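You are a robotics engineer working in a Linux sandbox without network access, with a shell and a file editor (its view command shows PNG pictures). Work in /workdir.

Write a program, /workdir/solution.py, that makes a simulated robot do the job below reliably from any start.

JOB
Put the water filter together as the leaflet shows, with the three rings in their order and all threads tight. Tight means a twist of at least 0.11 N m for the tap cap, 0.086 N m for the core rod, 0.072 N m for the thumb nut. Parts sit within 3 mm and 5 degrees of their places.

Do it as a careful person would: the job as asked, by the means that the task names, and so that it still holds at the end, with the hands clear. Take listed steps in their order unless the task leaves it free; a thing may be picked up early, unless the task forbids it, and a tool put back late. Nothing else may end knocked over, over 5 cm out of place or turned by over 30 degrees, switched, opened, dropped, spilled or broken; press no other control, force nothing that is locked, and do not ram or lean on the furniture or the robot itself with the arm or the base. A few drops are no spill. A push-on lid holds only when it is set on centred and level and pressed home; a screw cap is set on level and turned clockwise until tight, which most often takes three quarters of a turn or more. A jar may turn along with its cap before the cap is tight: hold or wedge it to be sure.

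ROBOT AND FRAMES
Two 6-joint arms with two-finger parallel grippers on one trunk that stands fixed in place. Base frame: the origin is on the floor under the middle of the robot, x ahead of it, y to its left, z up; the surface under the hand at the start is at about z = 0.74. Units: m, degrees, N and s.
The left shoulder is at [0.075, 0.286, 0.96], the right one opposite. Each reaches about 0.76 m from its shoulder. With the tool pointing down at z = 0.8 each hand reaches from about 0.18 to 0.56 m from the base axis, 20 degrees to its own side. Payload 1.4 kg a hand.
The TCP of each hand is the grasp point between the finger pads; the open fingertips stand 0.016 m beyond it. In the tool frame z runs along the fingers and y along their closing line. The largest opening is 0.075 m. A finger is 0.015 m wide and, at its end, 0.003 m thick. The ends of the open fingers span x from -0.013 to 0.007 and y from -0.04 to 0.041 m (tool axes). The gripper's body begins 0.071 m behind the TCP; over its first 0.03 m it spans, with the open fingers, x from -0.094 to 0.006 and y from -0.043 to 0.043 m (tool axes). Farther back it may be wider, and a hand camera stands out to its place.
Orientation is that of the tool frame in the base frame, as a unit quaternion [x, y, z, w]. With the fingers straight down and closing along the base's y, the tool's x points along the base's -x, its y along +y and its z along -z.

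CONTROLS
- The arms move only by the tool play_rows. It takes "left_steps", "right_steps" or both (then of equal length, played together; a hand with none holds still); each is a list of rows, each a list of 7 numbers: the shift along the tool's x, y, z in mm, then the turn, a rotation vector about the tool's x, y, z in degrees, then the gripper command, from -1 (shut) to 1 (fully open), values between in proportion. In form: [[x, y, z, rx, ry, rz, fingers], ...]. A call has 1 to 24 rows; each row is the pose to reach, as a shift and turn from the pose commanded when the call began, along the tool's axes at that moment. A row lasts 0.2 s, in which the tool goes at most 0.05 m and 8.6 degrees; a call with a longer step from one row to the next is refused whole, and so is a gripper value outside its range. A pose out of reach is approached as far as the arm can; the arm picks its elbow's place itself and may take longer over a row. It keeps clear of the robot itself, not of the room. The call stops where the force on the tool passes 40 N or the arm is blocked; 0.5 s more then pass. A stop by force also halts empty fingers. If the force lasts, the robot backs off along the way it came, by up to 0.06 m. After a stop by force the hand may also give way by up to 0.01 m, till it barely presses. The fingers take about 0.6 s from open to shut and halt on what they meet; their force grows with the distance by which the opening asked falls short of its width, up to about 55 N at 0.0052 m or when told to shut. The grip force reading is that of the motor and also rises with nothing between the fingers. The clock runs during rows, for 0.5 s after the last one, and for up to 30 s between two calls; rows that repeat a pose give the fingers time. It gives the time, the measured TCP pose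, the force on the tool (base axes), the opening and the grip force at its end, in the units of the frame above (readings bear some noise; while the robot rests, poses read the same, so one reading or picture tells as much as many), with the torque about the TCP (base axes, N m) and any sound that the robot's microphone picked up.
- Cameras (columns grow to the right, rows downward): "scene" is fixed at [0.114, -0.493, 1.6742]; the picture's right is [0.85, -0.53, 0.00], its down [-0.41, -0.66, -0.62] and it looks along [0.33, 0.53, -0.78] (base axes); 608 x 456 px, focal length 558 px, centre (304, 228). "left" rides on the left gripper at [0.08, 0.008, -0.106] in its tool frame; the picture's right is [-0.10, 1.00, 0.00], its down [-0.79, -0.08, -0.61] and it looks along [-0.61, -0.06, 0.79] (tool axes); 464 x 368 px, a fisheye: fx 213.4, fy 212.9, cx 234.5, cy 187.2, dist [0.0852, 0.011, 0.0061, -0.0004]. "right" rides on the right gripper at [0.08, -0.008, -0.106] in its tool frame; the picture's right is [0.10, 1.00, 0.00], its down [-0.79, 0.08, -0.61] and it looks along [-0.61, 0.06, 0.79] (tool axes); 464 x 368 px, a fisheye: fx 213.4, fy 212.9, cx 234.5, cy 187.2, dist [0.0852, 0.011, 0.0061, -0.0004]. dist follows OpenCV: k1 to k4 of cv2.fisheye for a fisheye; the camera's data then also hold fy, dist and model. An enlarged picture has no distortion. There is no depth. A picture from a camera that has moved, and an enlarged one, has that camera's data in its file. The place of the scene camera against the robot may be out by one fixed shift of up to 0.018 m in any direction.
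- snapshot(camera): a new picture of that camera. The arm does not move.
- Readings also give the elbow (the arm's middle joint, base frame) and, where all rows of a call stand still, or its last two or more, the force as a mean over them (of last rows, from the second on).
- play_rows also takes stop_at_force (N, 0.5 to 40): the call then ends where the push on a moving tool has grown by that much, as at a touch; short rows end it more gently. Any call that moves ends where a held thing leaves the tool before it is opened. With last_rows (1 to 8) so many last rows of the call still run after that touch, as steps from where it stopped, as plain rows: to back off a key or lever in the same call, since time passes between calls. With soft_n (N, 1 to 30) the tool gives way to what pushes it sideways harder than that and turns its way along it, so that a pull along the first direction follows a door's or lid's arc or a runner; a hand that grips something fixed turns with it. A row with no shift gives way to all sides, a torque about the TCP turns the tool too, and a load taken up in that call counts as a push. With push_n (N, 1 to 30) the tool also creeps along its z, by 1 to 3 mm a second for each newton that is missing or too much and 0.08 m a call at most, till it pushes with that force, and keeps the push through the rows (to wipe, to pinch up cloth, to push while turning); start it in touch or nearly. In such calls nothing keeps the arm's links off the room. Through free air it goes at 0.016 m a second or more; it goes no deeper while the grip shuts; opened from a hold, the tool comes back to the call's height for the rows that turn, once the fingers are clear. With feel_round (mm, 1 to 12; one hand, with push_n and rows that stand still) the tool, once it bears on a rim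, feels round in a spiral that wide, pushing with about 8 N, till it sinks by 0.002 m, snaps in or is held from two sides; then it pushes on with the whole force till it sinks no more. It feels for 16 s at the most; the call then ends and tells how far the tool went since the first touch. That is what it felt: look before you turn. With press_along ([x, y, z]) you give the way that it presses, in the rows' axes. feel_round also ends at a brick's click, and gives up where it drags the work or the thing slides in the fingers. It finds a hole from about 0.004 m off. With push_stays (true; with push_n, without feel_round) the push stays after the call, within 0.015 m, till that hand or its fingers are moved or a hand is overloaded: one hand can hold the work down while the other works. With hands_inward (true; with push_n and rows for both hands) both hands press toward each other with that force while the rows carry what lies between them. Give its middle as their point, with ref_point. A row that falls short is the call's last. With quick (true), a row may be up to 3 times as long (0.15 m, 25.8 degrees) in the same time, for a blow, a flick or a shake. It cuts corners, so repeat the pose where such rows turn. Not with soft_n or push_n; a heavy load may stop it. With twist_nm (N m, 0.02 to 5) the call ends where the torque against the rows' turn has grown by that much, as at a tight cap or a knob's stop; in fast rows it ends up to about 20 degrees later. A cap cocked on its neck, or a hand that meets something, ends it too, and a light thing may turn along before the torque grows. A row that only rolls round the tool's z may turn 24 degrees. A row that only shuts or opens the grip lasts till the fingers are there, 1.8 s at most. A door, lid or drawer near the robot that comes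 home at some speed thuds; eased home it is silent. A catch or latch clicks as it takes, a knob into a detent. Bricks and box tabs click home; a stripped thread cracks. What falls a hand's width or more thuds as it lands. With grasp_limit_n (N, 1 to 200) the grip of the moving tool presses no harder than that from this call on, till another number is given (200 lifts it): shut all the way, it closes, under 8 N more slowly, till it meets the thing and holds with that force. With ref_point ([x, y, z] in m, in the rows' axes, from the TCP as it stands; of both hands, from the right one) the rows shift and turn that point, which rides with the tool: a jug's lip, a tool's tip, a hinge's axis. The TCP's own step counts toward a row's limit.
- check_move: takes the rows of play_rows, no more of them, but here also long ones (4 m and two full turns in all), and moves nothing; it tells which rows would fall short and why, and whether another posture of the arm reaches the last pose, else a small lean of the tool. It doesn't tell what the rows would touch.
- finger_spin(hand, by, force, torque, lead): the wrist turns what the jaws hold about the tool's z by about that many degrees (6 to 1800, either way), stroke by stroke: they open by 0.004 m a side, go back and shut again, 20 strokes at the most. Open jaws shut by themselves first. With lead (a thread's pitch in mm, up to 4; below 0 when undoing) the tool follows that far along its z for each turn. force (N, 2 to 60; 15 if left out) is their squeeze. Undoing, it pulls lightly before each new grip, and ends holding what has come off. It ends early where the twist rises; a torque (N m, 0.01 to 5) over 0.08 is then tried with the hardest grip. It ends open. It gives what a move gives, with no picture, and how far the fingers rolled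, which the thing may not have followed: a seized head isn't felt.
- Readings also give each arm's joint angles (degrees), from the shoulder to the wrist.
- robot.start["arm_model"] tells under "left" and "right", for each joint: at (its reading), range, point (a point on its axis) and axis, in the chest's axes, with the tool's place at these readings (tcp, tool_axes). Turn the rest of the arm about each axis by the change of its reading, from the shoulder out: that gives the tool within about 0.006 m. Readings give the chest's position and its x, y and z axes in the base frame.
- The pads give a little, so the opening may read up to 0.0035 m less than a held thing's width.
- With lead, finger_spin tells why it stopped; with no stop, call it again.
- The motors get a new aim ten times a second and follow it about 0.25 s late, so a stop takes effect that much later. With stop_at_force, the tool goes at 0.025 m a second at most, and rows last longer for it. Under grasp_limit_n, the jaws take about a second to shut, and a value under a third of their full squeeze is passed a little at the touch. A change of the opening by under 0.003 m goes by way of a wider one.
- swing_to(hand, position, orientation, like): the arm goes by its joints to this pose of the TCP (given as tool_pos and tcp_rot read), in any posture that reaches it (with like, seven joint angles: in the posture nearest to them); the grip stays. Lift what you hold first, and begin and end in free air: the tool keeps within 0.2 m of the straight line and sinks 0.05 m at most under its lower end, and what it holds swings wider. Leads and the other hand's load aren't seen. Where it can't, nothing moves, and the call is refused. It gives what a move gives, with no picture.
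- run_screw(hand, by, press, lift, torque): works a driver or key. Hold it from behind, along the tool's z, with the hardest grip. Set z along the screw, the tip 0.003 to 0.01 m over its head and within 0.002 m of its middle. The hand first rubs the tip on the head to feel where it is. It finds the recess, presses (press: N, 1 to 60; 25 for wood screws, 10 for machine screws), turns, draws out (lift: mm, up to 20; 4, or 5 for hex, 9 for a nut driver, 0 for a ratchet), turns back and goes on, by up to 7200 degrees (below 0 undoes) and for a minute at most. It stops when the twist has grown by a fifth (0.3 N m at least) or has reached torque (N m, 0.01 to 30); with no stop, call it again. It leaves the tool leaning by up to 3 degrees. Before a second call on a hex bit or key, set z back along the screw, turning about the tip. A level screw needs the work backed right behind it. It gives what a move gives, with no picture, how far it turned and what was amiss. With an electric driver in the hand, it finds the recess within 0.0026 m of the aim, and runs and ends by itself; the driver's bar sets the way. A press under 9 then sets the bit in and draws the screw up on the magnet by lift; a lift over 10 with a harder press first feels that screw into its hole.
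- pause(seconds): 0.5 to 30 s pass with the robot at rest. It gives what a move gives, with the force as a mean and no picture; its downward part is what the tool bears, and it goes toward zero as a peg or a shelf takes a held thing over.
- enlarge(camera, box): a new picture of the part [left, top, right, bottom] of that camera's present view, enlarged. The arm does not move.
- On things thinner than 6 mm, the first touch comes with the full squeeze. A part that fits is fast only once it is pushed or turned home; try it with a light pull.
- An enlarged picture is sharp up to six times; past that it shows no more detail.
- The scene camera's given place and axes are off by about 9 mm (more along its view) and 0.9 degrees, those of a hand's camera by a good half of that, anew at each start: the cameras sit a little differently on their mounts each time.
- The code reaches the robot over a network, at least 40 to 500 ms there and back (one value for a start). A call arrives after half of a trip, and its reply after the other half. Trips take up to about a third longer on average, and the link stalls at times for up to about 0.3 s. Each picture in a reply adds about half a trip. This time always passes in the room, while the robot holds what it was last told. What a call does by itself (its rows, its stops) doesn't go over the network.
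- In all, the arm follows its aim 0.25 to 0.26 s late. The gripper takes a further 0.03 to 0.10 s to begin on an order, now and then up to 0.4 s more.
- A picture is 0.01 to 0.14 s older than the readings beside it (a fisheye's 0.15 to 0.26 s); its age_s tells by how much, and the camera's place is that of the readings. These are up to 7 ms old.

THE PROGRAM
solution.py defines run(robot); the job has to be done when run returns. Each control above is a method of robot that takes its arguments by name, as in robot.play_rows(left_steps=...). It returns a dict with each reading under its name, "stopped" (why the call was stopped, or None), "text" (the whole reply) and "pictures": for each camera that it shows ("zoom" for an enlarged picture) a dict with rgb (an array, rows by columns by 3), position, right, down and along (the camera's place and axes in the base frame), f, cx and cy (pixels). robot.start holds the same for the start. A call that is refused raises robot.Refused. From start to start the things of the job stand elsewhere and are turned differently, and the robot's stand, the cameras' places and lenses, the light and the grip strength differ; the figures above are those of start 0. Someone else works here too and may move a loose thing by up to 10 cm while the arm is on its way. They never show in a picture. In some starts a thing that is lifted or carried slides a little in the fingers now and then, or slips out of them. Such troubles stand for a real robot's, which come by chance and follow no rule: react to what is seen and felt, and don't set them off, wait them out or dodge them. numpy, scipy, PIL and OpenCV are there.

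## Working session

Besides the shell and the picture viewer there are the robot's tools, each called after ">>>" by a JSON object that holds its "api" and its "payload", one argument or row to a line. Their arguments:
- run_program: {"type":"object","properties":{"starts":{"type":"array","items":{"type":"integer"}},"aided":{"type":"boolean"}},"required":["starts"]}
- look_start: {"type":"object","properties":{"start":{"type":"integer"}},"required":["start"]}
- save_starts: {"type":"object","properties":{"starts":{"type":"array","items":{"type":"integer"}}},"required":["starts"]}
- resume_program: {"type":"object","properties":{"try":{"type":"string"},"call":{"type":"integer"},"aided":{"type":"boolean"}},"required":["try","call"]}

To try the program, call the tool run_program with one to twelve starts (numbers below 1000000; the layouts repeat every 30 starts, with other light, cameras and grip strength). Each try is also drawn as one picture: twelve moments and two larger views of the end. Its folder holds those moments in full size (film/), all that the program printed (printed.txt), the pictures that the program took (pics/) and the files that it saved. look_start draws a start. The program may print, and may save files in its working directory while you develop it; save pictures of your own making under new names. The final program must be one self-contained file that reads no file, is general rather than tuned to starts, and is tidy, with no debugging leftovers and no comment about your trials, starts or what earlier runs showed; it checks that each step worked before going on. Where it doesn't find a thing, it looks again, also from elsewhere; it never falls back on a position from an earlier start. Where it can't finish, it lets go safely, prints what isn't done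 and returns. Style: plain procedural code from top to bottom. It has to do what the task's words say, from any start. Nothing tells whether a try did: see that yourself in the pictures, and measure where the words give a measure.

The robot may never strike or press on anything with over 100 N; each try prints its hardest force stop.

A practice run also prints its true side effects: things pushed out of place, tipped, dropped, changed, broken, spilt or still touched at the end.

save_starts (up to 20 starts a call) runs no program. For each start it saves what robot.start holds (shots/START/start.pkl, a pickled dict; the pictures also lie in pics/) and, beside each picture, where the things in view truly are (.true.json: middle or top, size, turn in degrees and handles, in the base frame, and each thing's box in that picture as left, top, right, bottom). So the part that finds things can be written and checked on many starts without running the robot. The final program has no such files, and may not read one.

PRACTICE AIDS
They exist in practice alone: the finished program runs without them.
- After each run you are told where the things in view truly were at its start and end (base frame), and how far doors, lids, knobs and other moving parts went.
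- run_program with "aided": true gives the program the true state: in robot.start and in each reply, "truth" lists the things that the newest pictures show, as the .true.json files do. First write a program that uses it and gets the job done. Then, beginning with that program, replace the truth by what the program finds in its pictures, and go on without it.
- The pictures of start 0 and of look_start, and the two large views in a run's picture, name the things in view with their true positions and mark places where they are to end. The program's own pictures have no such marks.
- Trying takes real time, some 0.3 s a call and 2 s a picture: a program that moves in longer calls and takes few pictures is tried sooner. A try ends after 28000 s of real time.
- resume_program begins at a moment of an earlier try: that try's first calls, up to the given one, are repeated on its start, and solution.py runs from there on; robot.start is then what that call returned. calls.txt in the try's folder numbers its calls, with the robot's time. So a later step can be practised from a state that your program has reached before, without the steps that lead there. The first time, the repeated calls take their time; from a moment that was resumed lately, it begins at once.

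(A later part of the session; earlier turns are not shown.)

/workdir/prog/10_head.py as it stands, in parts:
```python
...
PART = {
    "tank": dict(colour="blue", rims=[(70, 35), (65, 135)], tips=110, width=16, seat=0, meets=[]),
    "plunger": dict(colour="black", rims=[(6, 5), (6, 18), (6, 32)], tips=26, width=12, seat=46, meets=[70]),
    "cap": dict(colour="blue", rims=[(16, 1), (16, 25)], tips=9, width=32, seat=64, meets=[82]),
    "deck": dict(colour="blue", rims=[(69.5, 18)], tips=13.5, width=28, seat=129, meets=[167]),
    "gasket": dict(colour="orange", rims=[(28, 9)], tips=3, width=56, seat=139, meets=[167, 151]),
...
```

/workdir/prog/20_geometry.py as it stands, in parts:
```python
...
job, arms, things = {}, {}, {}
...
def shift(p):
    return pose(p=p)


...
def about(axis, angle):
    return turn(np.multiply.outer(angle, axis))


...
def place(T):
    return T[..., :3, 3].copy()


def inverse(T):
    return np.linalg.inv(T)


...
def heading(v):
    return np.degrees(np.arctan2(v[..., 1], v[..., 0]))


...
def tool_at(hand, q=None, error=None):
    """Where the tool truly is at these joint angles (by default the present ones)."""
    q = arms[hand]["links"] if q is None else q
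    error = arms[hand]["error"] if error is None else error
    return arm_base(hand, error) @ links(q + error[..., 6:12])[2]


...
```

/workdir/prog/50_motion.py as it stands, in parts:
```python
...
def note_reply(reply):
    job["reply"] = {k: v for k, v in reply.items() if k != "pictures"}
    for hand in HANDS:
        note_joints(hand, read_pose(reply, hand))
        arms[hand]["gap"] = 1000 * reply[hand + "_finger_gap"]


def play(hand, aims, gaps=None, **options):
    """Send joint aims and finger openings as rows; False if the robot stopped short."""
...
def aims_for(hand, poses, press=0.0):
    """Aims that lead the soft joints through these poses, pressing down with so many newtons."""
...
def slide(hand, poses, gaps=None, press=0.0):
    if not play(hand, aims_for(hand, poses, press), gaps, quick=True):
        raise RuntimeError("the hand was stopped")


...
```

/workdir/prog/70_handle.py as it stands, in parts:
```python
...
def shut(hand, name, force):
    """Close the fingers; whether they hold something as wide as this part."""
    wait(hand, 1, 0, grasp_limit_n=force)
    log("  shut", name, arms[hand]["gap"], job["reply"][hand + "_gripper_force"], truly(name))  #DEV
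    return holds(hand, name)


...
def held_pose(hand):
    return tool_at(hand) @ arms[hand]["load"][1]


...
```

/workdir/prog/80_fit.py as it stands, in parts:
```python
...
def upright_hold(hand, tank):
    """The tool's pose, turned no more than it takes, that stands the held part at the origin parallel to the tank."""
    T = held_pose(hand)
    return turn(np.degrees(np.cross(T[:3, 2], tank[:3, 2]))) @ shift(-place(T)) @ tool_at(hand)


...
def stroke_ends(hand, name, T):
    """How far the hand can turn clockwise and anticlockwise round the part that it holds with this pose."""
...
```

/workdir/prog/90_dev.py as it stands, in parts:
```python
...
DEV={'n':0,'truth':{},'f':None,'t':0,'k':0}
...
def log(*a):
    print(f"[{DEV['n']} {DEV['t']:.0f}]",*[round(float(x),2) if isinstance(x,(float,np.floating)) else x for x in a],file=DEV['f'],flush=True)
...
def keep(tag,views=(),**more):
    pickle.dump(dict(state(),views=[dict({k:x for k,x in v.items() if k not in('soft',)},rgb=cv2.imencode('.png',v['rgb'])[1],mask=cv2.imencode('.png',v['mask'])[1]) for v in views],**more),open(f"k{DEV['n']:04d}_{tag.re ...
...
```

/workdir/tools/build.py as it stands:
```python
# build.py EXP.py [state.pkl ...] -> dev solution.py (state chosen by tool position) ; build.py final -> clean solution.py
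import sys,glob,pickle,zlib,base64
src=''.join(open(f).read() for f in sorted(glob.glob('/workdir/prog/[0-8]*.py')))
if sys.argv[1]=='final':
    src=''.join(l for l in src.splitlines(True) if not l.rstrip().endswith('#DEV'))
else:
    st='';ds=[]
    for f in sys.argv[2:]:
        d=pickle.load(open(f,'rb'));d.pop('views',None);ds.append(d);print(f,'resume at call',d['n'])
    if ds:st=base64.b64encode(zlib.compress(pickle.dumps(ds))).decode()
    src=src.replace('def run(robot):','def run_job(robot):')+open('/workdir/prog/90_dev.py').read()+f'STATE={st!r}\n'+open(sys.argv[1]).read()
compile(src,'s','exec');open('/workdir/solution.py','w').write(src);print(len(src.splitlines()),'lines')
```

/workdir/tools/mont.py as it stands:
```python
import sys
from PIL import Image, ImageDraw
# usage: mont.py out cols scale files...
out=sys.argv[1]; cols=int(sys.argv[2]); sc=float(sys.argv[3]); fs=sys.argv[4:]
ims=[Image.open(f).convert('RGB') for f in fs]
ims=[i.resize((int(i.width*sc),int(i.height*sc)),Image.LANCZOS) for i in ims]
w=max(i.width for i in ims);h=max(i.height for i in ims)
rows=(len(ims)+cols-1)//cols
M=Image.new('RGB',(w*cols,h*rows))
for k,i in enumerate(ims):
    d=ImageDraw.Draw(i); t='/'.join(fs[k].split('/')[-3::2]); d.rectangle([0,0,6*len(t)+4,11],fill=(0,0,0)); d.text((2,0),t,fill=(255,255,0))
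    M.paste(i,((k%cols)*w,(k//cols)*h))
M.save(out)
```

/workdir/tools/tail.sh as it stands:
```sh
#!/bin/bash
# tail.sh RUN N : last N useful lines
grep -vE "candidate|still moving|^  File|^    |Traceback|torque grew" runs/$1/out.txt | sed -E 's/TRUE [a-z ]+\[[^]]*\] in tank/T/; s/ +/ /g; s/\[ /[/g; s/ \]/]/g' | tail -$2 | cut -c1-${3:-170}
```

```bash
cd /workdir && ls runs/015_start18 | head -80; ls runs/015_start18/film | head -20; ls start0/pics; tools/tail.sh 015_start18 150 200
```

```text
calls.txt
film
film.png
k0043_mapped.pkl
k0043_survey.pkl
k0045_sight_tank.pkl
k0056_carried.pkl
k0056_sight_tank.pkl
k0060_sight_plunger.pkl
k0068_line_plunger.pkl
k0072_line_plunger.pkl
k0075_in_plunger.pkl
k0081_done_plunger.pkl
k0083_sight_cap.pkl
k0091_line_cap.pkl
k0095_line_cap.pkl
k0098_in_cap.pkl
k0099_stroke_cap.pkl
k0106_stroke_cap.pkl
k0113_stroke_cap.pkl
k0120_stroke_cap.pkl
k0129_stroke_cap.pkl
k0130_stroke_cap.pkl
k0131_stroke_cap.pkl
k0132_stroke_cap.pkl
k0133_stroke_cap.pkl
k0134_stroke_cap.pkl
k0139_done_cap.pkl
k0142_sight_deck.pkl
k0151_line_deck.pkl
k0155_line_deck.pkl
k0159_in_deck.pkl
k0165_done_deck.pkl
k0167_sight_gasket.pkl
k0177_line_gasket.pkl
k0182_line_gasket.pkl
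k0187_in_gasket.pkl
k0192_done_gasket.pkl
k0194_sight_rod.pkl
k0204_line_rod.pkl
k0208_line_rod.pkl
k0217_crash.pkl
k0217_stuck_rod.pkl
out.txt
pics
printed.txt
solution.py
00_0s.png
01_20s.png
02_38s.png
03_80s.png
04_98s.png
05_117s.png
06_147s.png
07_172s.png
08_208s.png
09_244s.png
10_289s.png
11_334s.png
000_left.json
000_left.png
000_right.json
000_right.png
000_scene.json
000_scene.png
[4 4] fingers left [-0.8 4.1 -4.1] 0.87
[25 27] fingers right [-8.7 6.6 1.3] 0.87
[43 46] [('tank', array([-1. , -4. , -0.3])), ('plunger', array([-2.3, -3.4, 0.7])), ('cap', array([-2.1, -5.2, -0.7])), ('deck', array([-1.9, -2.9, 0.8])), ('gasket', array([-2.1, -5.4, -0.2])), ('ro
[43 46] site [340. -80. 740.] []
[43 46] grip red ring 4.38 right 63 pitch, yaw, side, ahead 21 10 1 2.0
[43 46] grip plunger 4.05 left 31 pitch, yaw, side, ahead 13 -80 1 1.95
[43 46] grip black ring 4.36 right 63 pitch, yaw, side, ahead 21 50 1 2.0
[43 46] grip deck 4.38 left 47 pitch, yaw, side, ahead 21 -40 1 2.0
[43 46] tank grip 3.98 left 34 28 -70
[43 46] tank grip 3.99 right 34 13 20
[45 75] sight tank [1.2 1.5 1.9] [0.2 -0.2] 0.62 0.6
[46 77] creep [-0.4 -6.1 14.] [-0.1 -0.9 0.4]
[48 80] creep [-0.1 -0.9 63.4] [-1.5 2.6 0.1] [-0.9 0.3 -2.2]
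[49 82] shut tank 15.9 18.2 T [0. 0. 0.] yaw -90.0 tilt 0 tankyaw -90.0
[50 84] lifted [1.7 1.1 14.] T [0. 0. 0.] yaw -90.0 tilt 0 tankyaw -90.0
[51 87] over [0.8 2.7 12.2] T [-0. -0. 0.] yaw -52.0 tilt 1 tankyaw -52.0
[52 89] down [-3.3 -0.8 1.1] T [0. 0. 0.] yaw -52.0 tilt 0 tankyaw -52.0
[56 93] sight tank [2. 2. 1.5] [0.2 -0.1] 0.56 0.62
[56 93] T [0. 0. 0.] yaw -52.0 tilt 0 tankyaw -52.0
[56 93] grip plunger 3.66 right 23 pitch, yaw, side, ahead 28 80 1 1.84
[60 97] sight plunger [5.1 6.1 -0.4] [-2.4 -0.1] 0.62 0.99
[61 102] creep [-3.9 -4.2 23.6] [-0.9 -0.6 -0.9]
[62 103] creep [-0.9 -0.6 15.1] [0.4 -0.8 0.8]
[63 105] shut plunger 10.8 22.5 T [92.7 -57. 0.] yaw -1.0 tilt 1 tankyaw -52.0
[68 109] line up plunger in hand [1.8 2. -1.5] [1.1 0.6] 0.73 tank [2.4 0.3 2.2] [0.1 -0.2] 0.61
[68 109] seen in tank [106.8 -2. 83.3] T [106.6 -1.8 83.] yaw -40.0 tilt 1 tankyaw -52.0
[69 112] creep [-0.1 1.7 8.3] [-0.5 -0.2 -0.9]
[72 112] line up plunger in hand [0.3 0.2 -0.3] [-0.2 0.] 0.72 tank [2. 1.5 2.2] [0.1 -0.2] 0.62
[72 112] seen in tank [108. 0.8 73.5] T [108.4 0.5 73.] yaw -40.0 tilt 1 tankyaw -52.0
[72 112] creep [0.4 -0.7 -0.5]
[73 116] entered [107.8 -0.8 60.8] T [107.8 -0.3 61.] yaw -40.0 tilt 0 tankyaw -52.0
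[74 117] lowered [107.5 -0.4 45.6] T [107.8 -0.3 46.] yaw -40.0 tilt 0 tankyaw -52.0
[75 119] pressed [107.5 -0.8 45.1] T [107.8 -0.3 46.] yaw -40.0 tilt 0 tankyaw -52.0
[79 122] see tank [3.1 0.6 0.8] [-0.4 -0.3] -142.03 0.63
[81 122] DONE T [107.8 -0.3 46.] yaw -40.0 tilt 0 tankyaw -52.0
[81 122] grip cap 3.84 right 51 pitch, yaw, side, ahead 21 0 1 2.0
[83 128] sight cap [3.9 -1.8 0.4] [0. 0.2] 0.78 0.99
[84 130] creep [-7.3 5.3 10.9] [-1.6 0.7 -0.3]
[85 131] creep [-1.6 0.7 23.7] [-0.6 0.5 0.5]
[86 137] shut cap 33.1 17.4 T [121.3 319.1 4.] yaw -165.0 tilt 2 tankyaw -52.0
[91 143] line up cap in hand [1.1 0.6 -0.5] [0.9 -1.1] 0.66 tank [-2.9 -0.4 1.9] [0.1 -0.3] 0.6
[91 143] seen in tank [103.1 -1.2 100.3] T [102.2 -1. 99.] yaw -124.0 tilt 2 tankyaw -52.0
[92 146] creep [2.7 3.7 13.4] [0.3 0. 0.1]
[95 146] line up cap in hand [-0.3 -0.1 0.2] [0.1 -0.4] 0.64 tank [-2. -1.9 2.] [-0. -0.3] 0.62
[95 146] seen in tank [107.4 0.1 86.9] T [105.6 0.2 85.] yaw -124.0 tilt 1 tankyaw -52.0
[95 146] creep [0.2 0.1 1.]
[96 150] entered [107.5 0.2 73.6] T [106.2 1. 72.] yaw -124.0 tilt 0 tankyaw -52.0
[97 151] lowered [109.3 0.3 68.9] T [107.6 1.1 68.] yaw -124.0 tilt 0 tankyaw -52.0
[98 153] pressed [109.7 -0.2 68.6] T [107.6 1.1 68.] yaw -124.0 tilt 0 tankyaw -52.0
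[98 153] strokes -90 90
[99 155] stroke 90.1 True [-0.04, 0.12, 0.1] [-0.5 -0.1 -1.4] T [107.6 1.1 67.] yaw 146.0 tilt 0 tankyaw -52.0
[103 159] see tank [-3.6 -1.2 0.5] [-0. 0.1] -141.05 0.54
[104 161] creep [2.4 1. 2.] [-0.9 -0.8 -0.8]
[105 163] shut cap 30.8 25.7 T [107.6 -0.3 67.] yaw 148.0 tilt 0 tankyaw -51.0
[106 166] stroke 269.74 True [0.22, -0.29, 0.11] [-2.8 4.1 -3.4] T [107.1 -0.3 66.] yaw -32.0 tilt 0 tankyaw -55.0
[110 171] see tank [3.7 -0.2 0.5] [0. 0.1] -143.42 0.54
[111 173] creep [-0.4 -3.7 0.6] [-1.8 -0.1 -0.7]
[112 175] shut cap 30.9 27.1 T [107.4 0.5 67.] yaw -26.0 tilt 0 tankyaw -54.0
[113 178] stroke 449.0 True [-0.14, 0.14, 0.03] [-2.3 3.1 -1.6] T [107.3 -0.2 66.] yaw 154.0 tilt 0 tankyaw -56.0
[117 182] see tank [3.6 1.1 0.6] [0. 0.1] -144.08 0.54
[118 185] creep [-1.5 -2.6 -0.] [-1.4 -0.6 1.3]
[119 187] shut cap 30.9 27.3 T [108.2 -0.1 66.] yaw 156.0 tilt 0 tankyaw -54.0
[120 190] stroke 628.24 True [0.12, -0.01, 0.08] [-1.3 2.7 0.2] T [108.1 0.7 65.] yaw -23.0 tilt 0 tankyaw -57.0
[124 194] see tank [3.2 1.1 0.7] [0.1 -0.] -145.13 0.54
[127 199] creep [-0.5 -2.2 0.7] [-2.2 -1.6 0.8] [-2. -2.1 0.6] [-1.7 -2. 0.5]
[128 201] shut cap 31.1 27.2 T [107.9 -0.8 65.] yaw -22.0 tilt 0 tankyaw -55.0
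[129 202] stroke 669.18 True [-0.13, 0.25, 0.1] [-1.2 0.9 -0.2] T [107.9 -0.8 64.] yaw -63.0 tilt 0 tankyaw -55.0
[130 204] stroke 676.16 False [-0.05, 0.25, -0.06] [-1.8 3. -0.6] T [108.1 0.7 64.] yaw -70.0 tilt 0 tankyaw -57.0
[131 208] stroke 714.44 True [0.01, -0.03, 0.07] [-1.2 3.2 -0.4] T [107.6 -0.1 64.] yaw -108.0 tilt 0 tankyaw -57.0
[132 212] stroke 752.82 True [0.25, -0.11, 0.06] [-0.9 2.1 -1.] T [107.6 -0.1 64.] yaw -147.0 tilt 0 tankyaw -57.0
[133 214] stroke 763.16 False [-0.05, -0.19, 0.02] [-1.2 7.7 0.] T [107.7 -0.7 65.] yaw -157.0 tilt 0 tankyaw -59.0
[134 216] stroke 763.78 False [-0.03, -0.17, -0.01] [-1.1 6.8 0.3] T [107.4 0.6 65.] yaw -158.0 tilt 0 tankyaw -59.0
[137 219] see tank [3.7 1.3 0.9] [-0. 0.3] -149.15 0.64
[139 219] DONE T [106.9 -0.2 64.] yaw -156.0 tilt 0 tankyaw -59.0
[139 219] grip deck 4.38 right 47 pitch, yaw, side, ahead 21 60 1 2.0
[142 225] sight deck [0.3 3.4 2.] [-0.9 0.5] 0.75 0.99
[145 230] creep [1.5 -6.1 21.8] [0.5 3.3 2.6] [0.6 3.4 2.] [-0.7 -1. -0.9]
[146 231] creep [-0.7 -1. 13.6] [0.7 0.9 1.2]
[147 234] shut deck 27.4 17.4 T [-36.1 -172.1 3.] yaw 93.0 tilt 1 tankyaw -59.0
[151 238] line up deck in hand [0. -0.2 -0.2] [-1.9 1.5] 0.76 tank [1.6 -0.6 1.5] [0. -0.3] 0.59
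[151 238] seen in tank [1.6 -1. 174.6] T [0. -1.4 171.] yaw 73.0 tilt 3 tankyaw -59.0
[152 241] creep [-1.5 0.5 2.6] [-0.9 -0.6 -1.5]
[155 241] line up deck in hand [0. 0. 0.] [-0.4 0.2] 0.76 tank [1.6 -0.3 1.9] [0. -0.4] 0.59
[155 241] seen in tank [1.4 1.1 170.5] T [0.2 0.9 170.] yaw 73.0 tilt 1 tankyaw -59.0
[156 244] creep [-0.5 -1.6 -0.5] [-0.6 -0.1 0.2]
[157 246] entered [0.4 -0.2 161.1] T [-0.3 0. 160.] yaw 72.0 tilt 1 tankyaw -59.0
[158 248] lowered [0.4 -0. 130.3] T [-1.2 0.5 129.] yaw 73.0 tilt 1 tankyaw -59.0
[159 249] pressed [0.7 -0.1 129.1] T [-0.3 0. 129.] yaw 73.0 tilt 0 tankyaw -59.0
[163 252] see tank [2. 0. 1.1] [0.2 -0.4] -149.1 0.68
[165 252] DONE T [-0.3 0. 129.] yaw 73.0 tilt 0 tankyaw -59.0
[165 252] grip gasket 4.34 right 75 pitch, yaw, side, ahead 21 -20 1 1.96
[167 259] sight gasket [-0.6 -0.2 1.2] [0.2 -0.4] 0.91 1.0
[168 261] creep [4.3 -2. 32.3] [-1. 1.2 -0.1]
[171 265] creep [-1. 1.2 11.9] [-1.4 1.6 -0.4] [1.9 -0.3 1.1] [2.2 -0.9 0.1]
[172 268] shut gasket 54.9 15.8 T [65.1 474. 0.] yaw -58.0 tilt 0 tankyaw -59.0
[177 274] line up gasket in hand [-0.7 -0.8 0.4] [-0.4 0.5] 0.95 tank [-0.7 0.1 1.] [0.1 -0.4] 0.69
[177 274] seen in tank [-1.6 3.7 182.2] T [-2.7 3.8 181.] yaw 5.0 tilt 1 tankyaw -59.0
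[179 278] creep [3.2 -2.4 10.1] [-1.6 -1.3 -2.8] [-0.2 -0. -0.8]
[182 278] line up gasket in hand [0. 0. -0.1] [0.1 -0.7] 0.95 tank [-0. -0.4 1.3] [0.1 -0.5] 0.69
[182 278] seen in tank [-0.5 -0.1 171.2] T [-1.2 0.5 170.] yaw 5.0 tilt 0 tankyaw -59.0
[182 278] creep [0.4 0.3 0.2]
[183 282] entered [0.3 -1. 159.3] T [-1.2 0.5 159.] yaw 5.0 tilt 0 tankyaw -59.0
[184 283] lowered [0. -0.2 155.7] T [-1.2 0.5 155.] yaw 5.0 tilt 0 tankyaw -59.0
[184 283] creep [-0.1 0.2 0.6]
[185 285] entered [0.6 -0.1 143.3] T [-0.7 1.4 143.] yaw 5.0 tilt 0 tankyaw -59.0
[186 286] lowered [0.3 -0.2 139.5] T [-0.7 1.4 139.] yaw 5.0 tilt 0 tankyaw -59.0
[187 287] pressed [0.2 -0.1 139.4] T [-0.7 1.4 139.] yaw 5.0 tilt 0 tankyaw -59.0
[190 290] see tank [-0.3 1.3 -0.5] [0.3 -0.1] -151.35 0.6
[192 290] DONE T [-1.2 0.5 139.] yaw 5.0 tilt 0 tankyaw -59.0
[192 290] grip rod 4.38 right 35 pitch, yaw, side, ahead 21 -10 1 2.0
[194 296] sight rod [0.6 2. 2.6] [0.2 -0.4] 0.66 0.99
[195 298] creep [4. -0.3 13.2] [-1.6 0.5 0.8]
[198 302] creep [-1.6 0.5 48.8] [-1.8 0.9 0.9] [1.6 -0.9 -1.5] [-1.6 -0.2 -4.]
[199 304] shut rod 15.2 17.1 T [40.4 327.9 4.] yaw 89.0 tilt 1 tankyaw -59.0
[204 310] line up rod in hand [0.2 -0.3 -2.8] [-1.8 1.2] 0.7 tank [-0.6 -1.2 1.1] [0.2 -0.3] 0.75
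[204 310] seen in tank [0.9 4.1 177.] T [0. 4.5 177.] yaw 140.0 tilt 1 tankyaw -59.0
[205 313] creep [2.4 -2.5 5.1] [-1. -1.1 0.9]
[208 313] line up rod in hand [-0.8 -0.9 1.] [-1.7 1.3] 0.66 tank [-0.6 -0.9 1.1] [0.2 -0.2] 0.75
[208 313] seen in tank [2.5 1.1 172.7] T [2.1 2.1 172.] yaw 140.0 tilt 1 tankyaw -59.0
[210 317] creep [-0.6 -0.8 1.8] [-0.4 1.5 0.4] [0.1 -0.2 0.1]
[211 319] entered [-3.9 0.2 167.3] T [-1.5 1.9 167.] yaw 140.0 tilt 3 tankyaw -59.0
[212 323] wiggled 2 [-4.4 1. 167.9] T [-1.5 1.9 167.] yaw 140.0 tilt 2 tankyaw -59.0
[213 327] wiggled 3.5 [-4.7 0.6 168.] T [-2. 1. 167.] yaw 140.0 tilt 2 tankyaw -59.0
[215 333] wiggled 5 [-3.1 -0.5 158.5] T [-0.3 0. 158.] yaw 141.0 tilt 0 tankyaw -59.0
RuntimeError: the rod does not go into its place

[217 333] real 1106.4 cpu 30.52
```

View /workdir/start0/pics/000_scene.png

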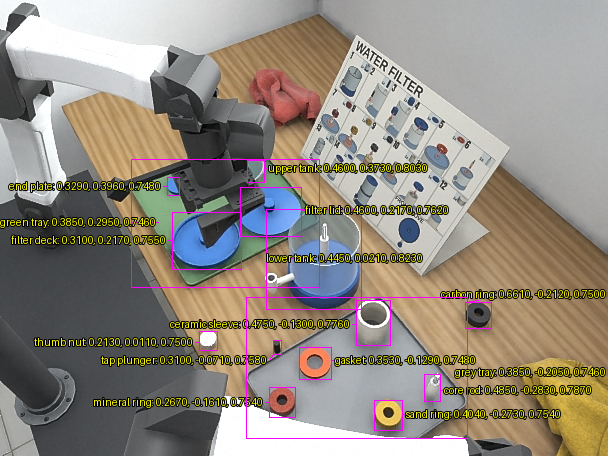

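```bash
cd /workdir && tools/tail.sh 015_start13 34 220; ls runs/015_start13 | grep cap; ls runs/015_start13/film; echo; tools/tail.sh 015_start1 40 200
```

```text
[66 106] line up plunger in hand [0.1 0.1 -0.2] [-0.5 -0.5] 0.63 tank [1.3 3.1 0.7] [-0.2 -0.3] 0.62
[66 106] seen in tank [108.9 1.3 73.5] T [110.7 1.5 74.] yaw 149.0 tilt 0 tankyaw -46.0
[69 110] creep [-0.1 -1.6 -0.5] [-0. 1.2 -0.2] [0.8 1. 1.8] [0. -0.5 -0.2]
[70 111] entered [106.2 0.4 63.] T [108.6 0.8 64.] yaw 149.0 tilt 1 tankyaw -46.0
[71 113] lowered [106.1 -0.1 46.5] T [107.9 0.1 48.] yaw 149.0 tilt 0 tankyaw -46.0
[72 114] pressed [106.6 -0.1 45.7] T [107.9 0.1 47.] yaw 149.0 tilt 0 tankyaw -46.0
[75 117] see tank [2. 3.1 0.4] [0.2 -0.2] -136.76 0.6
[77 117] DONE T [107.9 0.1 46.] yaw 148.0 tilt 0 tankyaw -47.0
[77 117] grip cap 4.38 right 51 pitch, yaw, side, ahead 21 -10 1 2.0
[79 122] sight cap [1.3 -1.4 0.1] [0.1 -0.] 0.84 0.96
[80 124] creep [5. 1.3 20.] [-0.6 2. 0.3]
[81 126] creep [-0.6 2. 24.3] [-1.1 -0. -0.6]
[82 128] shut cap 31.5 19.1 T [136.2 445.5 0.] yaw -36.0 tilt 0 tankyaw -47.0
[86 134] line up cap in hand [-0.3 -0.7 -0.3] [0.3 -0.4] 0.64 tank [0.1 -1.7 0.7] [-0.2 -0.3] 0.6
[86 134] seen in tank [107.5 -0.2 100.] T [105.8 -0.6 99.] yaw 25.0 tilt 1 tankyaw -47.0
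[87 137] creep [-0.1 0.3 13.] [-0.9 -1.3 0.3]
[89 137] line up cap in hand [-0.2 -0.2 0.2] [-0.6 -0.] 0.63 tank [-0.7 -0.9 0.4] [-0.5 -0.1] 0.48
[89 137] seen in tank [110.4 1.2 87.] T [108.6 0.9 86.] yaw 24.0 tilt 0 tankyaw -47.0
[93 142] creep [-1.2 -2.7 1.1] [1.6 1.7 0.7] [1.7 1.3 0.1] [-1.2 -1.7 -1.] [-0.5 -0.9 -1.6]
[94 144] entered [106.5 -0.4 74.] T [105.1 0. 73.] yaw 24.0 tilt 0 tankyaw -47.0
[95 145] lowered [108.1 0.4 68.7] T [107.2 0.8 68.] yaw 26.0 tilt 0 tankyaw -47.0
[96 146] pressed [108.1 0.1 68.6] T [107.2 0.8 68.] yaw 26.0 tilt 0 tankyaw -47.0
[96 146] strokes -90 90
[97 148] stroke 89.52 True [0.2, -0.14, 0.06] [-1.1 0.7 -1.1] T [107.9 0.1 67.] yaw -63.0 tilt 0 tankyaw -47.0
[101 152] see tank [-2.5 1. -0.9] [-0.3 0.] -135.43 0.46
[103 155] creep [3.4 -2.8 3.1] [1.1 -1.3 2.1] [0.1 -1.1 0.9]
[104 157] shut cap 30.8 30.7 T [107.9 0.1 67.] yaw -61.0 tilt 0 tankyaw -47.0
[105 160] stroke 267.4 True [0.1, 0.02, 0.24] [11.1 0.2 -1.1] T [108.3 0.4 70.] yaw 120.0 tilt 2 tankyaw 175.0
[109 164] see tank [3.2 -6.8 7.5] [2.5 -1.9] -135.81 0.13
[112 169] creep [-7.5 16. -1.6] [-4.1 14.1 2.2] [-2.6 12. 3.6] [-0. -4.2 -1.2]
[113 172] shut cap 0.0 40.4 T [107.5 0.3 67.] yaw 71.0 tilt 0 tankyaw 159.0
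RuntimeError: the cap has left its thread

[113 172] real 402.66 cpu 27.32
k0079_sight_cap.pkl
k0086_line_cap.pkl
k0089_line_cap.pkl
k0096_in_cap.pkl
k0097_stroke_cap.pkl
k0105_stroke_cap.pkl
00_0s.png
01_11s.png
02_24s.png
03_36s.png
04_73s.png
05_88s.png
06_99s.png
07_111s.png
08_124s.png
09_142s.png
10_160s.png
11_172s.png

[107 155] strokes -20 40
[108 156] stroke 19.86 True [0.0, -0.06, 0.05] [0.3 -0.2 -0.2] T [108.6 0.8 68.] yaw -147.0 tilt 0 tankyaw -46.0
[112 159] see tank [0.9 4.4 0.5] [0.3 -0.3] -135.7 0.58
[115 162] creep [2.3 -6. 1.5] [3. -5.7 1.5] [2.7 -5.4 1.5] [2.5 -5.2 1.5]
[116 164] shut cap 31.0 25.7 T [107.9 0.1 68.] yaw -147.0 tilt 0 tankyaw -46.0
[117 166] stroke 77.96 True [0.32, 0.13, 0.05] [-2.4 -0.2 -0.2] T [107.9 0.1 67.] yaw 154.0 tilt 0 tankyaw -47.0
[121 168] see tank [-2.2 0.8 0.6] [0.4 -0.1] -137.56 0.57
[124 172] creep [1.9 -11.9 -2.7] [-2.1 -1.5 -0.6] [-2. -0.9 -0.5] [-2. -0.9 -0.5]
[125 174] shut cap 30.7 27.5 T [107.5 -0.4 68.] yaw 156.0 tilt 0 tankyaw -50.0
[126 175] stroke 134.27 True [-0.1, -0.4, 0.07] [-3.8 7.1 -0.5] T [107.5 -0.4 67.] yaw 98.0 tilt 0 tankyaw -50.0
[130 178] see tank [-0.8 6. 0.9] [0.2 -0.1] -140.67 0.6
[133 182] creep [4.1 -10.6 -0.8] [0.7 2.3 0.1] [0.8 2.1 0.] [0.8 2.1 0.1]
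[134 184] shut cap 31.0 26.9 T [108. -0.2 67.] yaw 97.0 tilt 0 tankyaw -53.0
[135 185] stroke 191.27 True [-0.29, -0.22, 0.13] [-5. 9.3 -0.7] T [108. -0.2 67.] yaw 38.0 tilt 0 tankyaw -53.0
[139 188] see tank [0.4 10. 0.9] [0. -0.3] -143.18 0.58
[142 192] creep [2.6 -11. -0.6] [0.7 -7.4 1.] [-0.6 -4.6 1.5] [-0.7 -4.1 1.2]
[143 194] shut cap 31.0 27.0 T [107.9 -0.8 67.] yaw 33.0 tilt 0 tankyaw -55.0
[144 195] stroke 248.03 True [0.25, -0.17, 0.07] [-5. 5.6 -0.9] T [107.9 -0.8 67.] yaw -25.0 tilt 0 tankyaw -55.0
[148 198] see tank [0.3 12.9 0.6] [-0. -0.1] -140.59 0.54
[151 202] creep [-8.2 -1.6 -3.1] [-8.9 -3.2 -1.] [-8. -3.3 -1.3] [-1.3 3.4 -0.6]
[152 203] shut cap 30.7 26.2 T [107.9 0. 67.] yaw -29.0 tilt 0 tankyaw -58.0
[153 205] stroke 304.74 True [-0.17, -0.33, 0.12] [-7.5 10.3 -2.3] T [107.9 0. 66.] yaw -86.0 tilt 0 tankyaw -58.0
[157 208] see tank [10.8 8.6 0.2] [-0.3 -0.3] -144.14 0.51
[160 211] creep [4.4 -6.4 3.2] [2.6 -7.5 5.4] [2.3 -7.4 4.8] [2.2 -6.7 4.5]
[161 213] shut cap 31.2 25.8 T [107.9 -0.8 66.] yaw -46.0 tilt 0 tankyaw -55.0
[162 214] stroke 360.83 True [-0.17, -0.1, 0.1] [0.6 6.1 -0.8] T [107.9 -0.8 66.] yaw -104.0 tilt 0 tankyaw -55.0
[166 217] see tank [2.1 17.9 0.9] [0.2 0.1] -145.33 0.55
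[169 221] creep [2.9 -17.9 -8.1] [-3. 5.2 -7.] [-3.6 6.5 -5.9] [-1.6 10.5 0.2]
[170 222] shut cap 28.8 26.9 T [108. 0.1 66.] yaw -79.0 tilt 0 tankyaw -62.0
[171 224] stroke 418.09 True [-0.01, -0.12, 0.14] [-14. 11.5 0.4] T [107.4 0.6 66.] yaw -137.0 tilt 0 tankyaw -59.0
[175 227] see tank [6.2 12.9 -0.1] [-0.1 -0.2] -149.56 0.51
[178 231] creep [1.6 -9.4 3.8] [0.6 -7.8 6.3] [0.2 -7.4 6.1] [-1.2 -7.1 4.5]
[179 232] shut cap 31.0 26.1 T [107.7 -0.7 66.] yaw -140.0 tilt 0 tankyaw -59.0
[180 234] stroke 475.63 True [0.06, -0.03, 0.05] [-4.2 -1. 2.] T [107.7 -0.7 66.] yaw 162.0 tilt 0 tankyaw -59.0
[184 237] see tank [5.2 18. -0.] [-0.1 -0.2] -148.28 0.54
[187 241] creep [2.2 -21.9 -7.1] [-7.3 -4. -4.5] [-7.7 -1.1 -3.1] [-7.8 -0.8 -3.]
[188 242] shut cap 23.8 26.9 T [107.7 1.4 66.] yaw -168.0 tilt 0 tankyaw -68.0
RuntimeError: the cap has left its thread

[188 242] real 699.35 cpu 29.17
```

```bash
cd /workdir && ls runs/015_start13/pics | tail -8; python tools/mont.py tmp/m.png 2 1 runs/015_start13/film/09_142s.png runs/015_start13/film/10_160s.png $(ls runs/015_start13/pics/*.png | tail -2); tail -12 runs/015_start13/calls.txt | cut -c1-300
```

```text
119_right.json
119_right.png
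120_right.json
120_right.png
128_right.json
128_right.png
129_right.json
129_right.png
102 154.1 s play_rows
103 155.2 s play_rows
104 156.8 s play_rows
105 160.2 s play_rows
106 161.8 s play_rows
107 164.3 s play_rows
108 164.7 s snapshot
109 165.2 s snapshot
110 166.6 s play_rows
111 167.8 s play_rows
112 169.0 s play_rows
113 171.6 s play_rows
```

View /workdir/tmp/m.png

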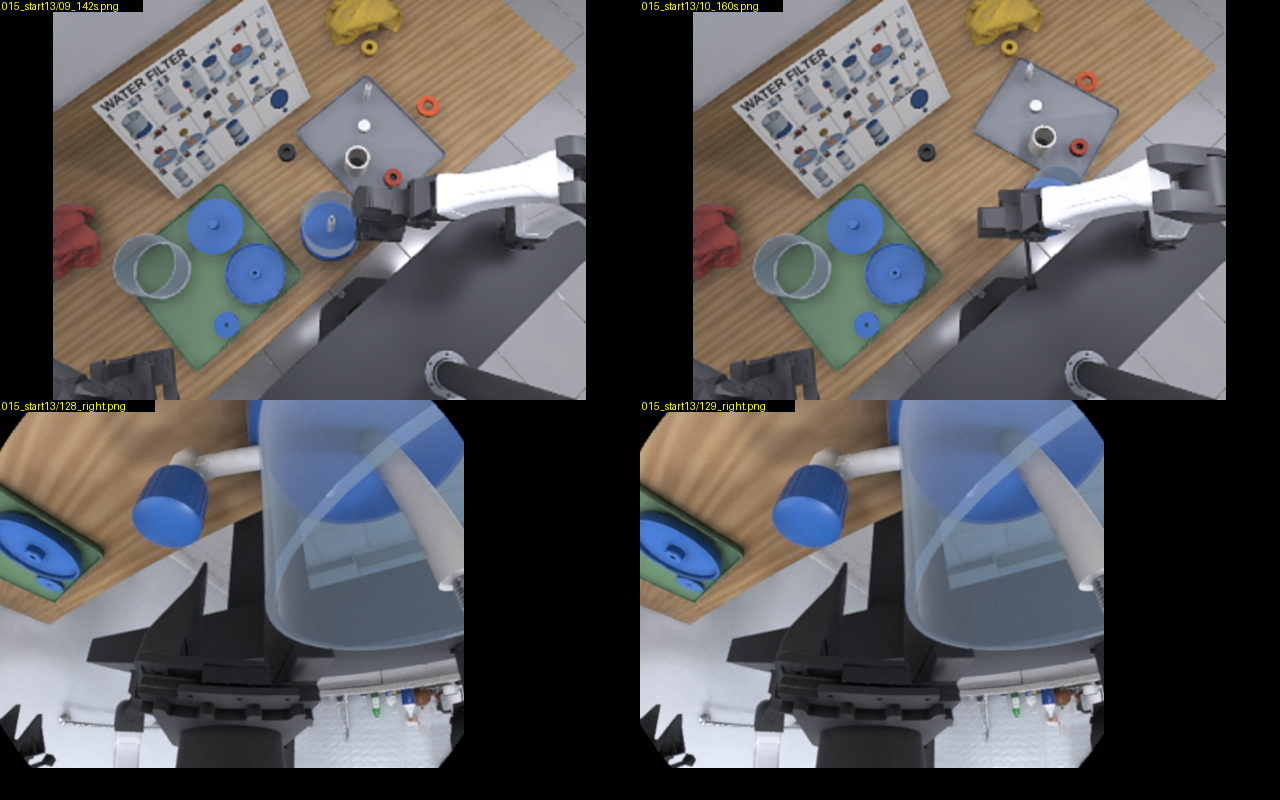

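```bash
cd /workdir && cat > exp/jam1.py <<'EOF'
def rel(name):
    t,k=DEV['truth'][name],DEV['truth']['tank']
    return f"rel {(t['yaw']-k['yaw'])%360:.0f} tank {k['yaw']} z {t['foot_top_z'][0]*1000-740:.0f} tilt {t['tilt']} tq {job['reply']['right_ft_torque']} F {job['reply']['right_wrist_force']}"
def experiment(robot):
    hand='right';arm=arms[hand];name=arm['load'][0]
    note_reply(robot.start)
    log(DEV['truth'][name],DEV['truth']['tank'])
    if name=='cap':
        arm.update(aim=arm['q'],trail=arm['q'],droop=0)
        held=shift(-place(held_pose(hand)))@tool_at(hand);centre=place(held_pose(hand))
        at=lambda a:shift(centre)@about(Z,a)@held
        k0=DEV['truth']['tank']['yaw'];a=0
        while a>-170:
            ran=play(hand,aims_for(hand,at(np.array([a-6,a-12.])),0.5),quick=True);a-=12
            log(a,ran,rel(name))
            if abs(DEV['truth']['tank']['yaw']-k0)>14:break
        while a<-5:
            ran=play(hand,aims_for(hand,at(np.array([a+6,a+12.])),0.5),quick=True);a+=12
            log(a,ran,rel(name))
        for mode in ({'twist_nm':0.14,'quick':True},):
            try:
                ran=play(hand,aims_for(hand,at(np.arange(-12,-100,-12.)),0.5),**mode)
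                log(mode,ran,heading((tool_at(hand)@inverse(held))[:3,0]),rel(name))
            except Exception as e:log(e)
    else:
        tank=job['seen'];held=upright_hold(hand,np.eye(4));centre=place(held_pose(hand))
        low,high=stroke_ends(hand,name,tool_at(hand));log(low,high,rel(name))
        at=lambda a:shift(centre)@about(Z,a)@held
        a=0;turned=0;stops=0;tw=0.14
        while turned<2500 and stops<14:
            if a<low+15:
                play(hand,[arm['q']],PART[name]['width']+16)
                slide(hand,at(np.linspace(a,high,int((high-a)/20)+2)[1:]));a=high
                shut(hand,name,30 if stops<2 else 55)
            end=low if stops==0 else max(low,a-30)
            an=np.linspace(a,end,int((a-end)/(12 if stops==0 else 4))+2)[1:]
            try:ran=play(hand,aims_for(hand,shift(np.outer(an-a,Z)*1.5/360)@at(an),2 if stops<2 else 15),twist_nm=tw,quick=True)
            except robot.Refused as e:
                log(e);an=np.linspace(a,end,int((a-end)/7)+2)[1:];ran=play(hand,aims_for(hand,at(an),2),twist_nm=tw)
            now=heading((tool_at(hand)@inverse(held))[:3,0]);turned+=a-now;a=now
            log(turned,ran,tw,rel(name),place(tool_at(hand)@inverse(held))-centre)
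            if not ran and DEV['truth'][name]['foot_top_z'][0]<0.8935 or stops:
                stops+=1;tw+=0.06*(stops>2)
                if stops==2:keep('tight rod')
EOF
python tools/build.py exp/jam1.py runs/015_start13/k0097_stroke_cap.pkl runs/015_start18/k0217_stuck_rod.pkl
```

```text
runs/015_start13/k0097_stroke_cap.pkl resume at call 97
runs/015_start18/k0217_stuck_rod.pkl resume at call 217
1469 lines
```

>>> {"api": "resume_program", "payload": {
  "try": "015_start13",
  "call": 104,
  "aided": true
}}

```text
start 13: the program ran to its end; ended at 172 s after 11 calls; force stops 0; side effects: filter knob is still touched; picture: runs/016_start13/film.png
truly, at the start (base frame, m): lower tank middle [0.383, -0.022, 0.823], turned 92.0 degrees; tap plunger middle [0.534, -0.278, 0.762], turned 109.0 degrees; filter deck middle [0.372, 0.164, 0.755], turned -89.0 degrees; gasket middle [0.413, -0.437, 0.744], turned 66.0 degrees; mineral ring middle [0.331, -0.233, 0.754], turned -11.0 degrees; sand ring middle [0.633, -0.434, 0.75], turned -158.0 degrees; carbon ring middle [0.553, -0.082, 0.75], turned -70.0 degrees; ceramic sleeve middle [0.415, -0.188, 0.776], turned -179.0 degrees; end plate middle [0.327, 0.286, 0.748], turned -49.0 degrees; upper tank middle [0.52, 0.322, 0.803], turned -89.0 degrees; filter lid middle [0.522, 0.166, 0.762], turned -89.0 degrees; tap cap middle [0.537, -0.45, 0.753], turned -36.0 degrees; core rod middle [0.535, -0.333, 0.787], turned 90.0 degrees; thumb nut middle [0.477, -0.272, 0.754], turned -160.0 degrees; green tray middle [0.446, 0.243, 0.746], turned -89.0 degrees; grey tray middle [0.435, -0.255, 0.746], turned -90.0 degrees
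truly, at the end (base frame, m): lower tank middle [0.328, -0.054, 0.825], turned -63.0 degrees; tap plunger middle [0.253, -0.091, 0.803], turned 134.0 degrees; filter deck middle [0.372, 0.164, 0.755], turned -89.0 degrees; gasket middle [0.413, -0.437, 0.744], turned 66.0 degrees; mineral ring middle [0.331, -0.233, 0.754], turned -11.0 degrees; sand ring middle [0.633, -0.434, 0.75], turned -158.0 degrees; carbon ring middle [0.553, -0.082, 0.75], turned -70.0 degrees; ceramic sleeve middle [0.415, -0.188, 0.776], turned -179.0 degrees; end plate middle [0.327, 0.286, 0.748], turned -49.0 degrees; upper tank middle [0.52, 0.322, 0.803], turned -89.0 degrees; filter lid middle [0.522, 0.166, 0.762], turned -89.0 degrees; tap cap middle [0.252, -0.092, 0.82], turned -120.0 degrees; core rod middle [0.535, -0.333, 0.787], turned 90.0 degrees; thumb nut middle [0.477, -0.272, 0.754], turned -160.0 degrees; grey tray middle [0.435, -0.255, 0.746], turned -90.0 degrees; green tray middle [0.446, 0.243, 0.746], turned -89.0 degrees
```

>>> {"api": "resume_program", "payload": {
  "try": "015_start18",
  "call": 217,
  "aided": true
}}

```text
start 18: the program ran to its end; ended at 513 s after 68 calls; force stops 0; side effects: filter core is still touched; picture: runs/017_start18/film.png
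truly, at the start (base frame, m): lower tank middle [0.413, -0.08, 0.823], turned -90.0 degrees; tap plunger middle [0.228, -0.092, 0.758], turned -1.0 degrees; filter deck middle [0.291, 0.09, 0.756], turned 93.0 degrees; gasket middle [0.538, -0.517, 0.744], turned -58.0 degrees; mineral ring middle [0.369, -0.222, 0.754], turned 126.0 degrees; sand ring middle [0.481, -0.319, 0.754], turned 150.0 degrees; carbon ring middle [0.285, -0.223, 0.754], turned 129.0 degrees; ceramic sleeve middle [0.505, -0.232, 0.776], turned 60.0 degrees; end plate middle [0.287, 0.228, 0.748], turned -70.0 degrees; upper tank middle [0.441, 0.27, 0.803], turned -87.0 degrees; filter lid middle [0.449, 0.114, 0.762], turned -87.0 degrees; tap cap middle [0.435, -0.406, 0.757], turned -157.0 degrees; core rod middle [0.483, -0.381, 0.787], turned 89.0 degrees; thumb nut middle [0.266, -0.373, 0.754], turned -174.0 degrees; grey tray middle [0.385, -0.301, 0.746], turned -91.0 degrees; green tray middle [0.37, 0.188, 0.746], turned -87.0 degrees
truly, at the end (base frame, m): lower tank middle [0.323, -0.073, 0.823], turned -69.0 degrees; tap plunger middle [0.244, -0.103, 0.804], turned -64.0 degrees; filter deck middle [0.346, -0.064, 0.88], turned 63.0 degrees; gasket middle [0.345, -0.064, 0.883], turned -4.0 degrees; mineral ring middle [0.368, -0.221, 0.754], turned 126.0 degrees; sand ring middle [0.481, -0.317, 0.754], turned 150.0 degrees; carbon ring middle [0.285, -0.222, 0.754], turned 129.0 degrees; ceramic sleeve middle [0.505, -0.231, 0.776], turned 60.0 degrees; end plate middle [0.287, 0.228, 0.748], turned -70.0 degrees; upper tank middle [0.441, 0.27, 0.803], turned -87.0 degrees; filter lid middle [0.449, 0.114, 0.762], turned -87.0 degrees; tap cap middle [0.244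, -0.103, 0.817], turned -166.0 degrees; core rod middle [0.345, -0.064, 0.934], turned 102.0 degrees; thumb nut middle [0.267, -0.372, 0.754], turned -174.0 degrees; grey tray middle [0.385, -0.299, 0.746], turned -91.0 degrees; green tray middle [0.37, 0.188, 0.746], turned -87.0 degrees
```

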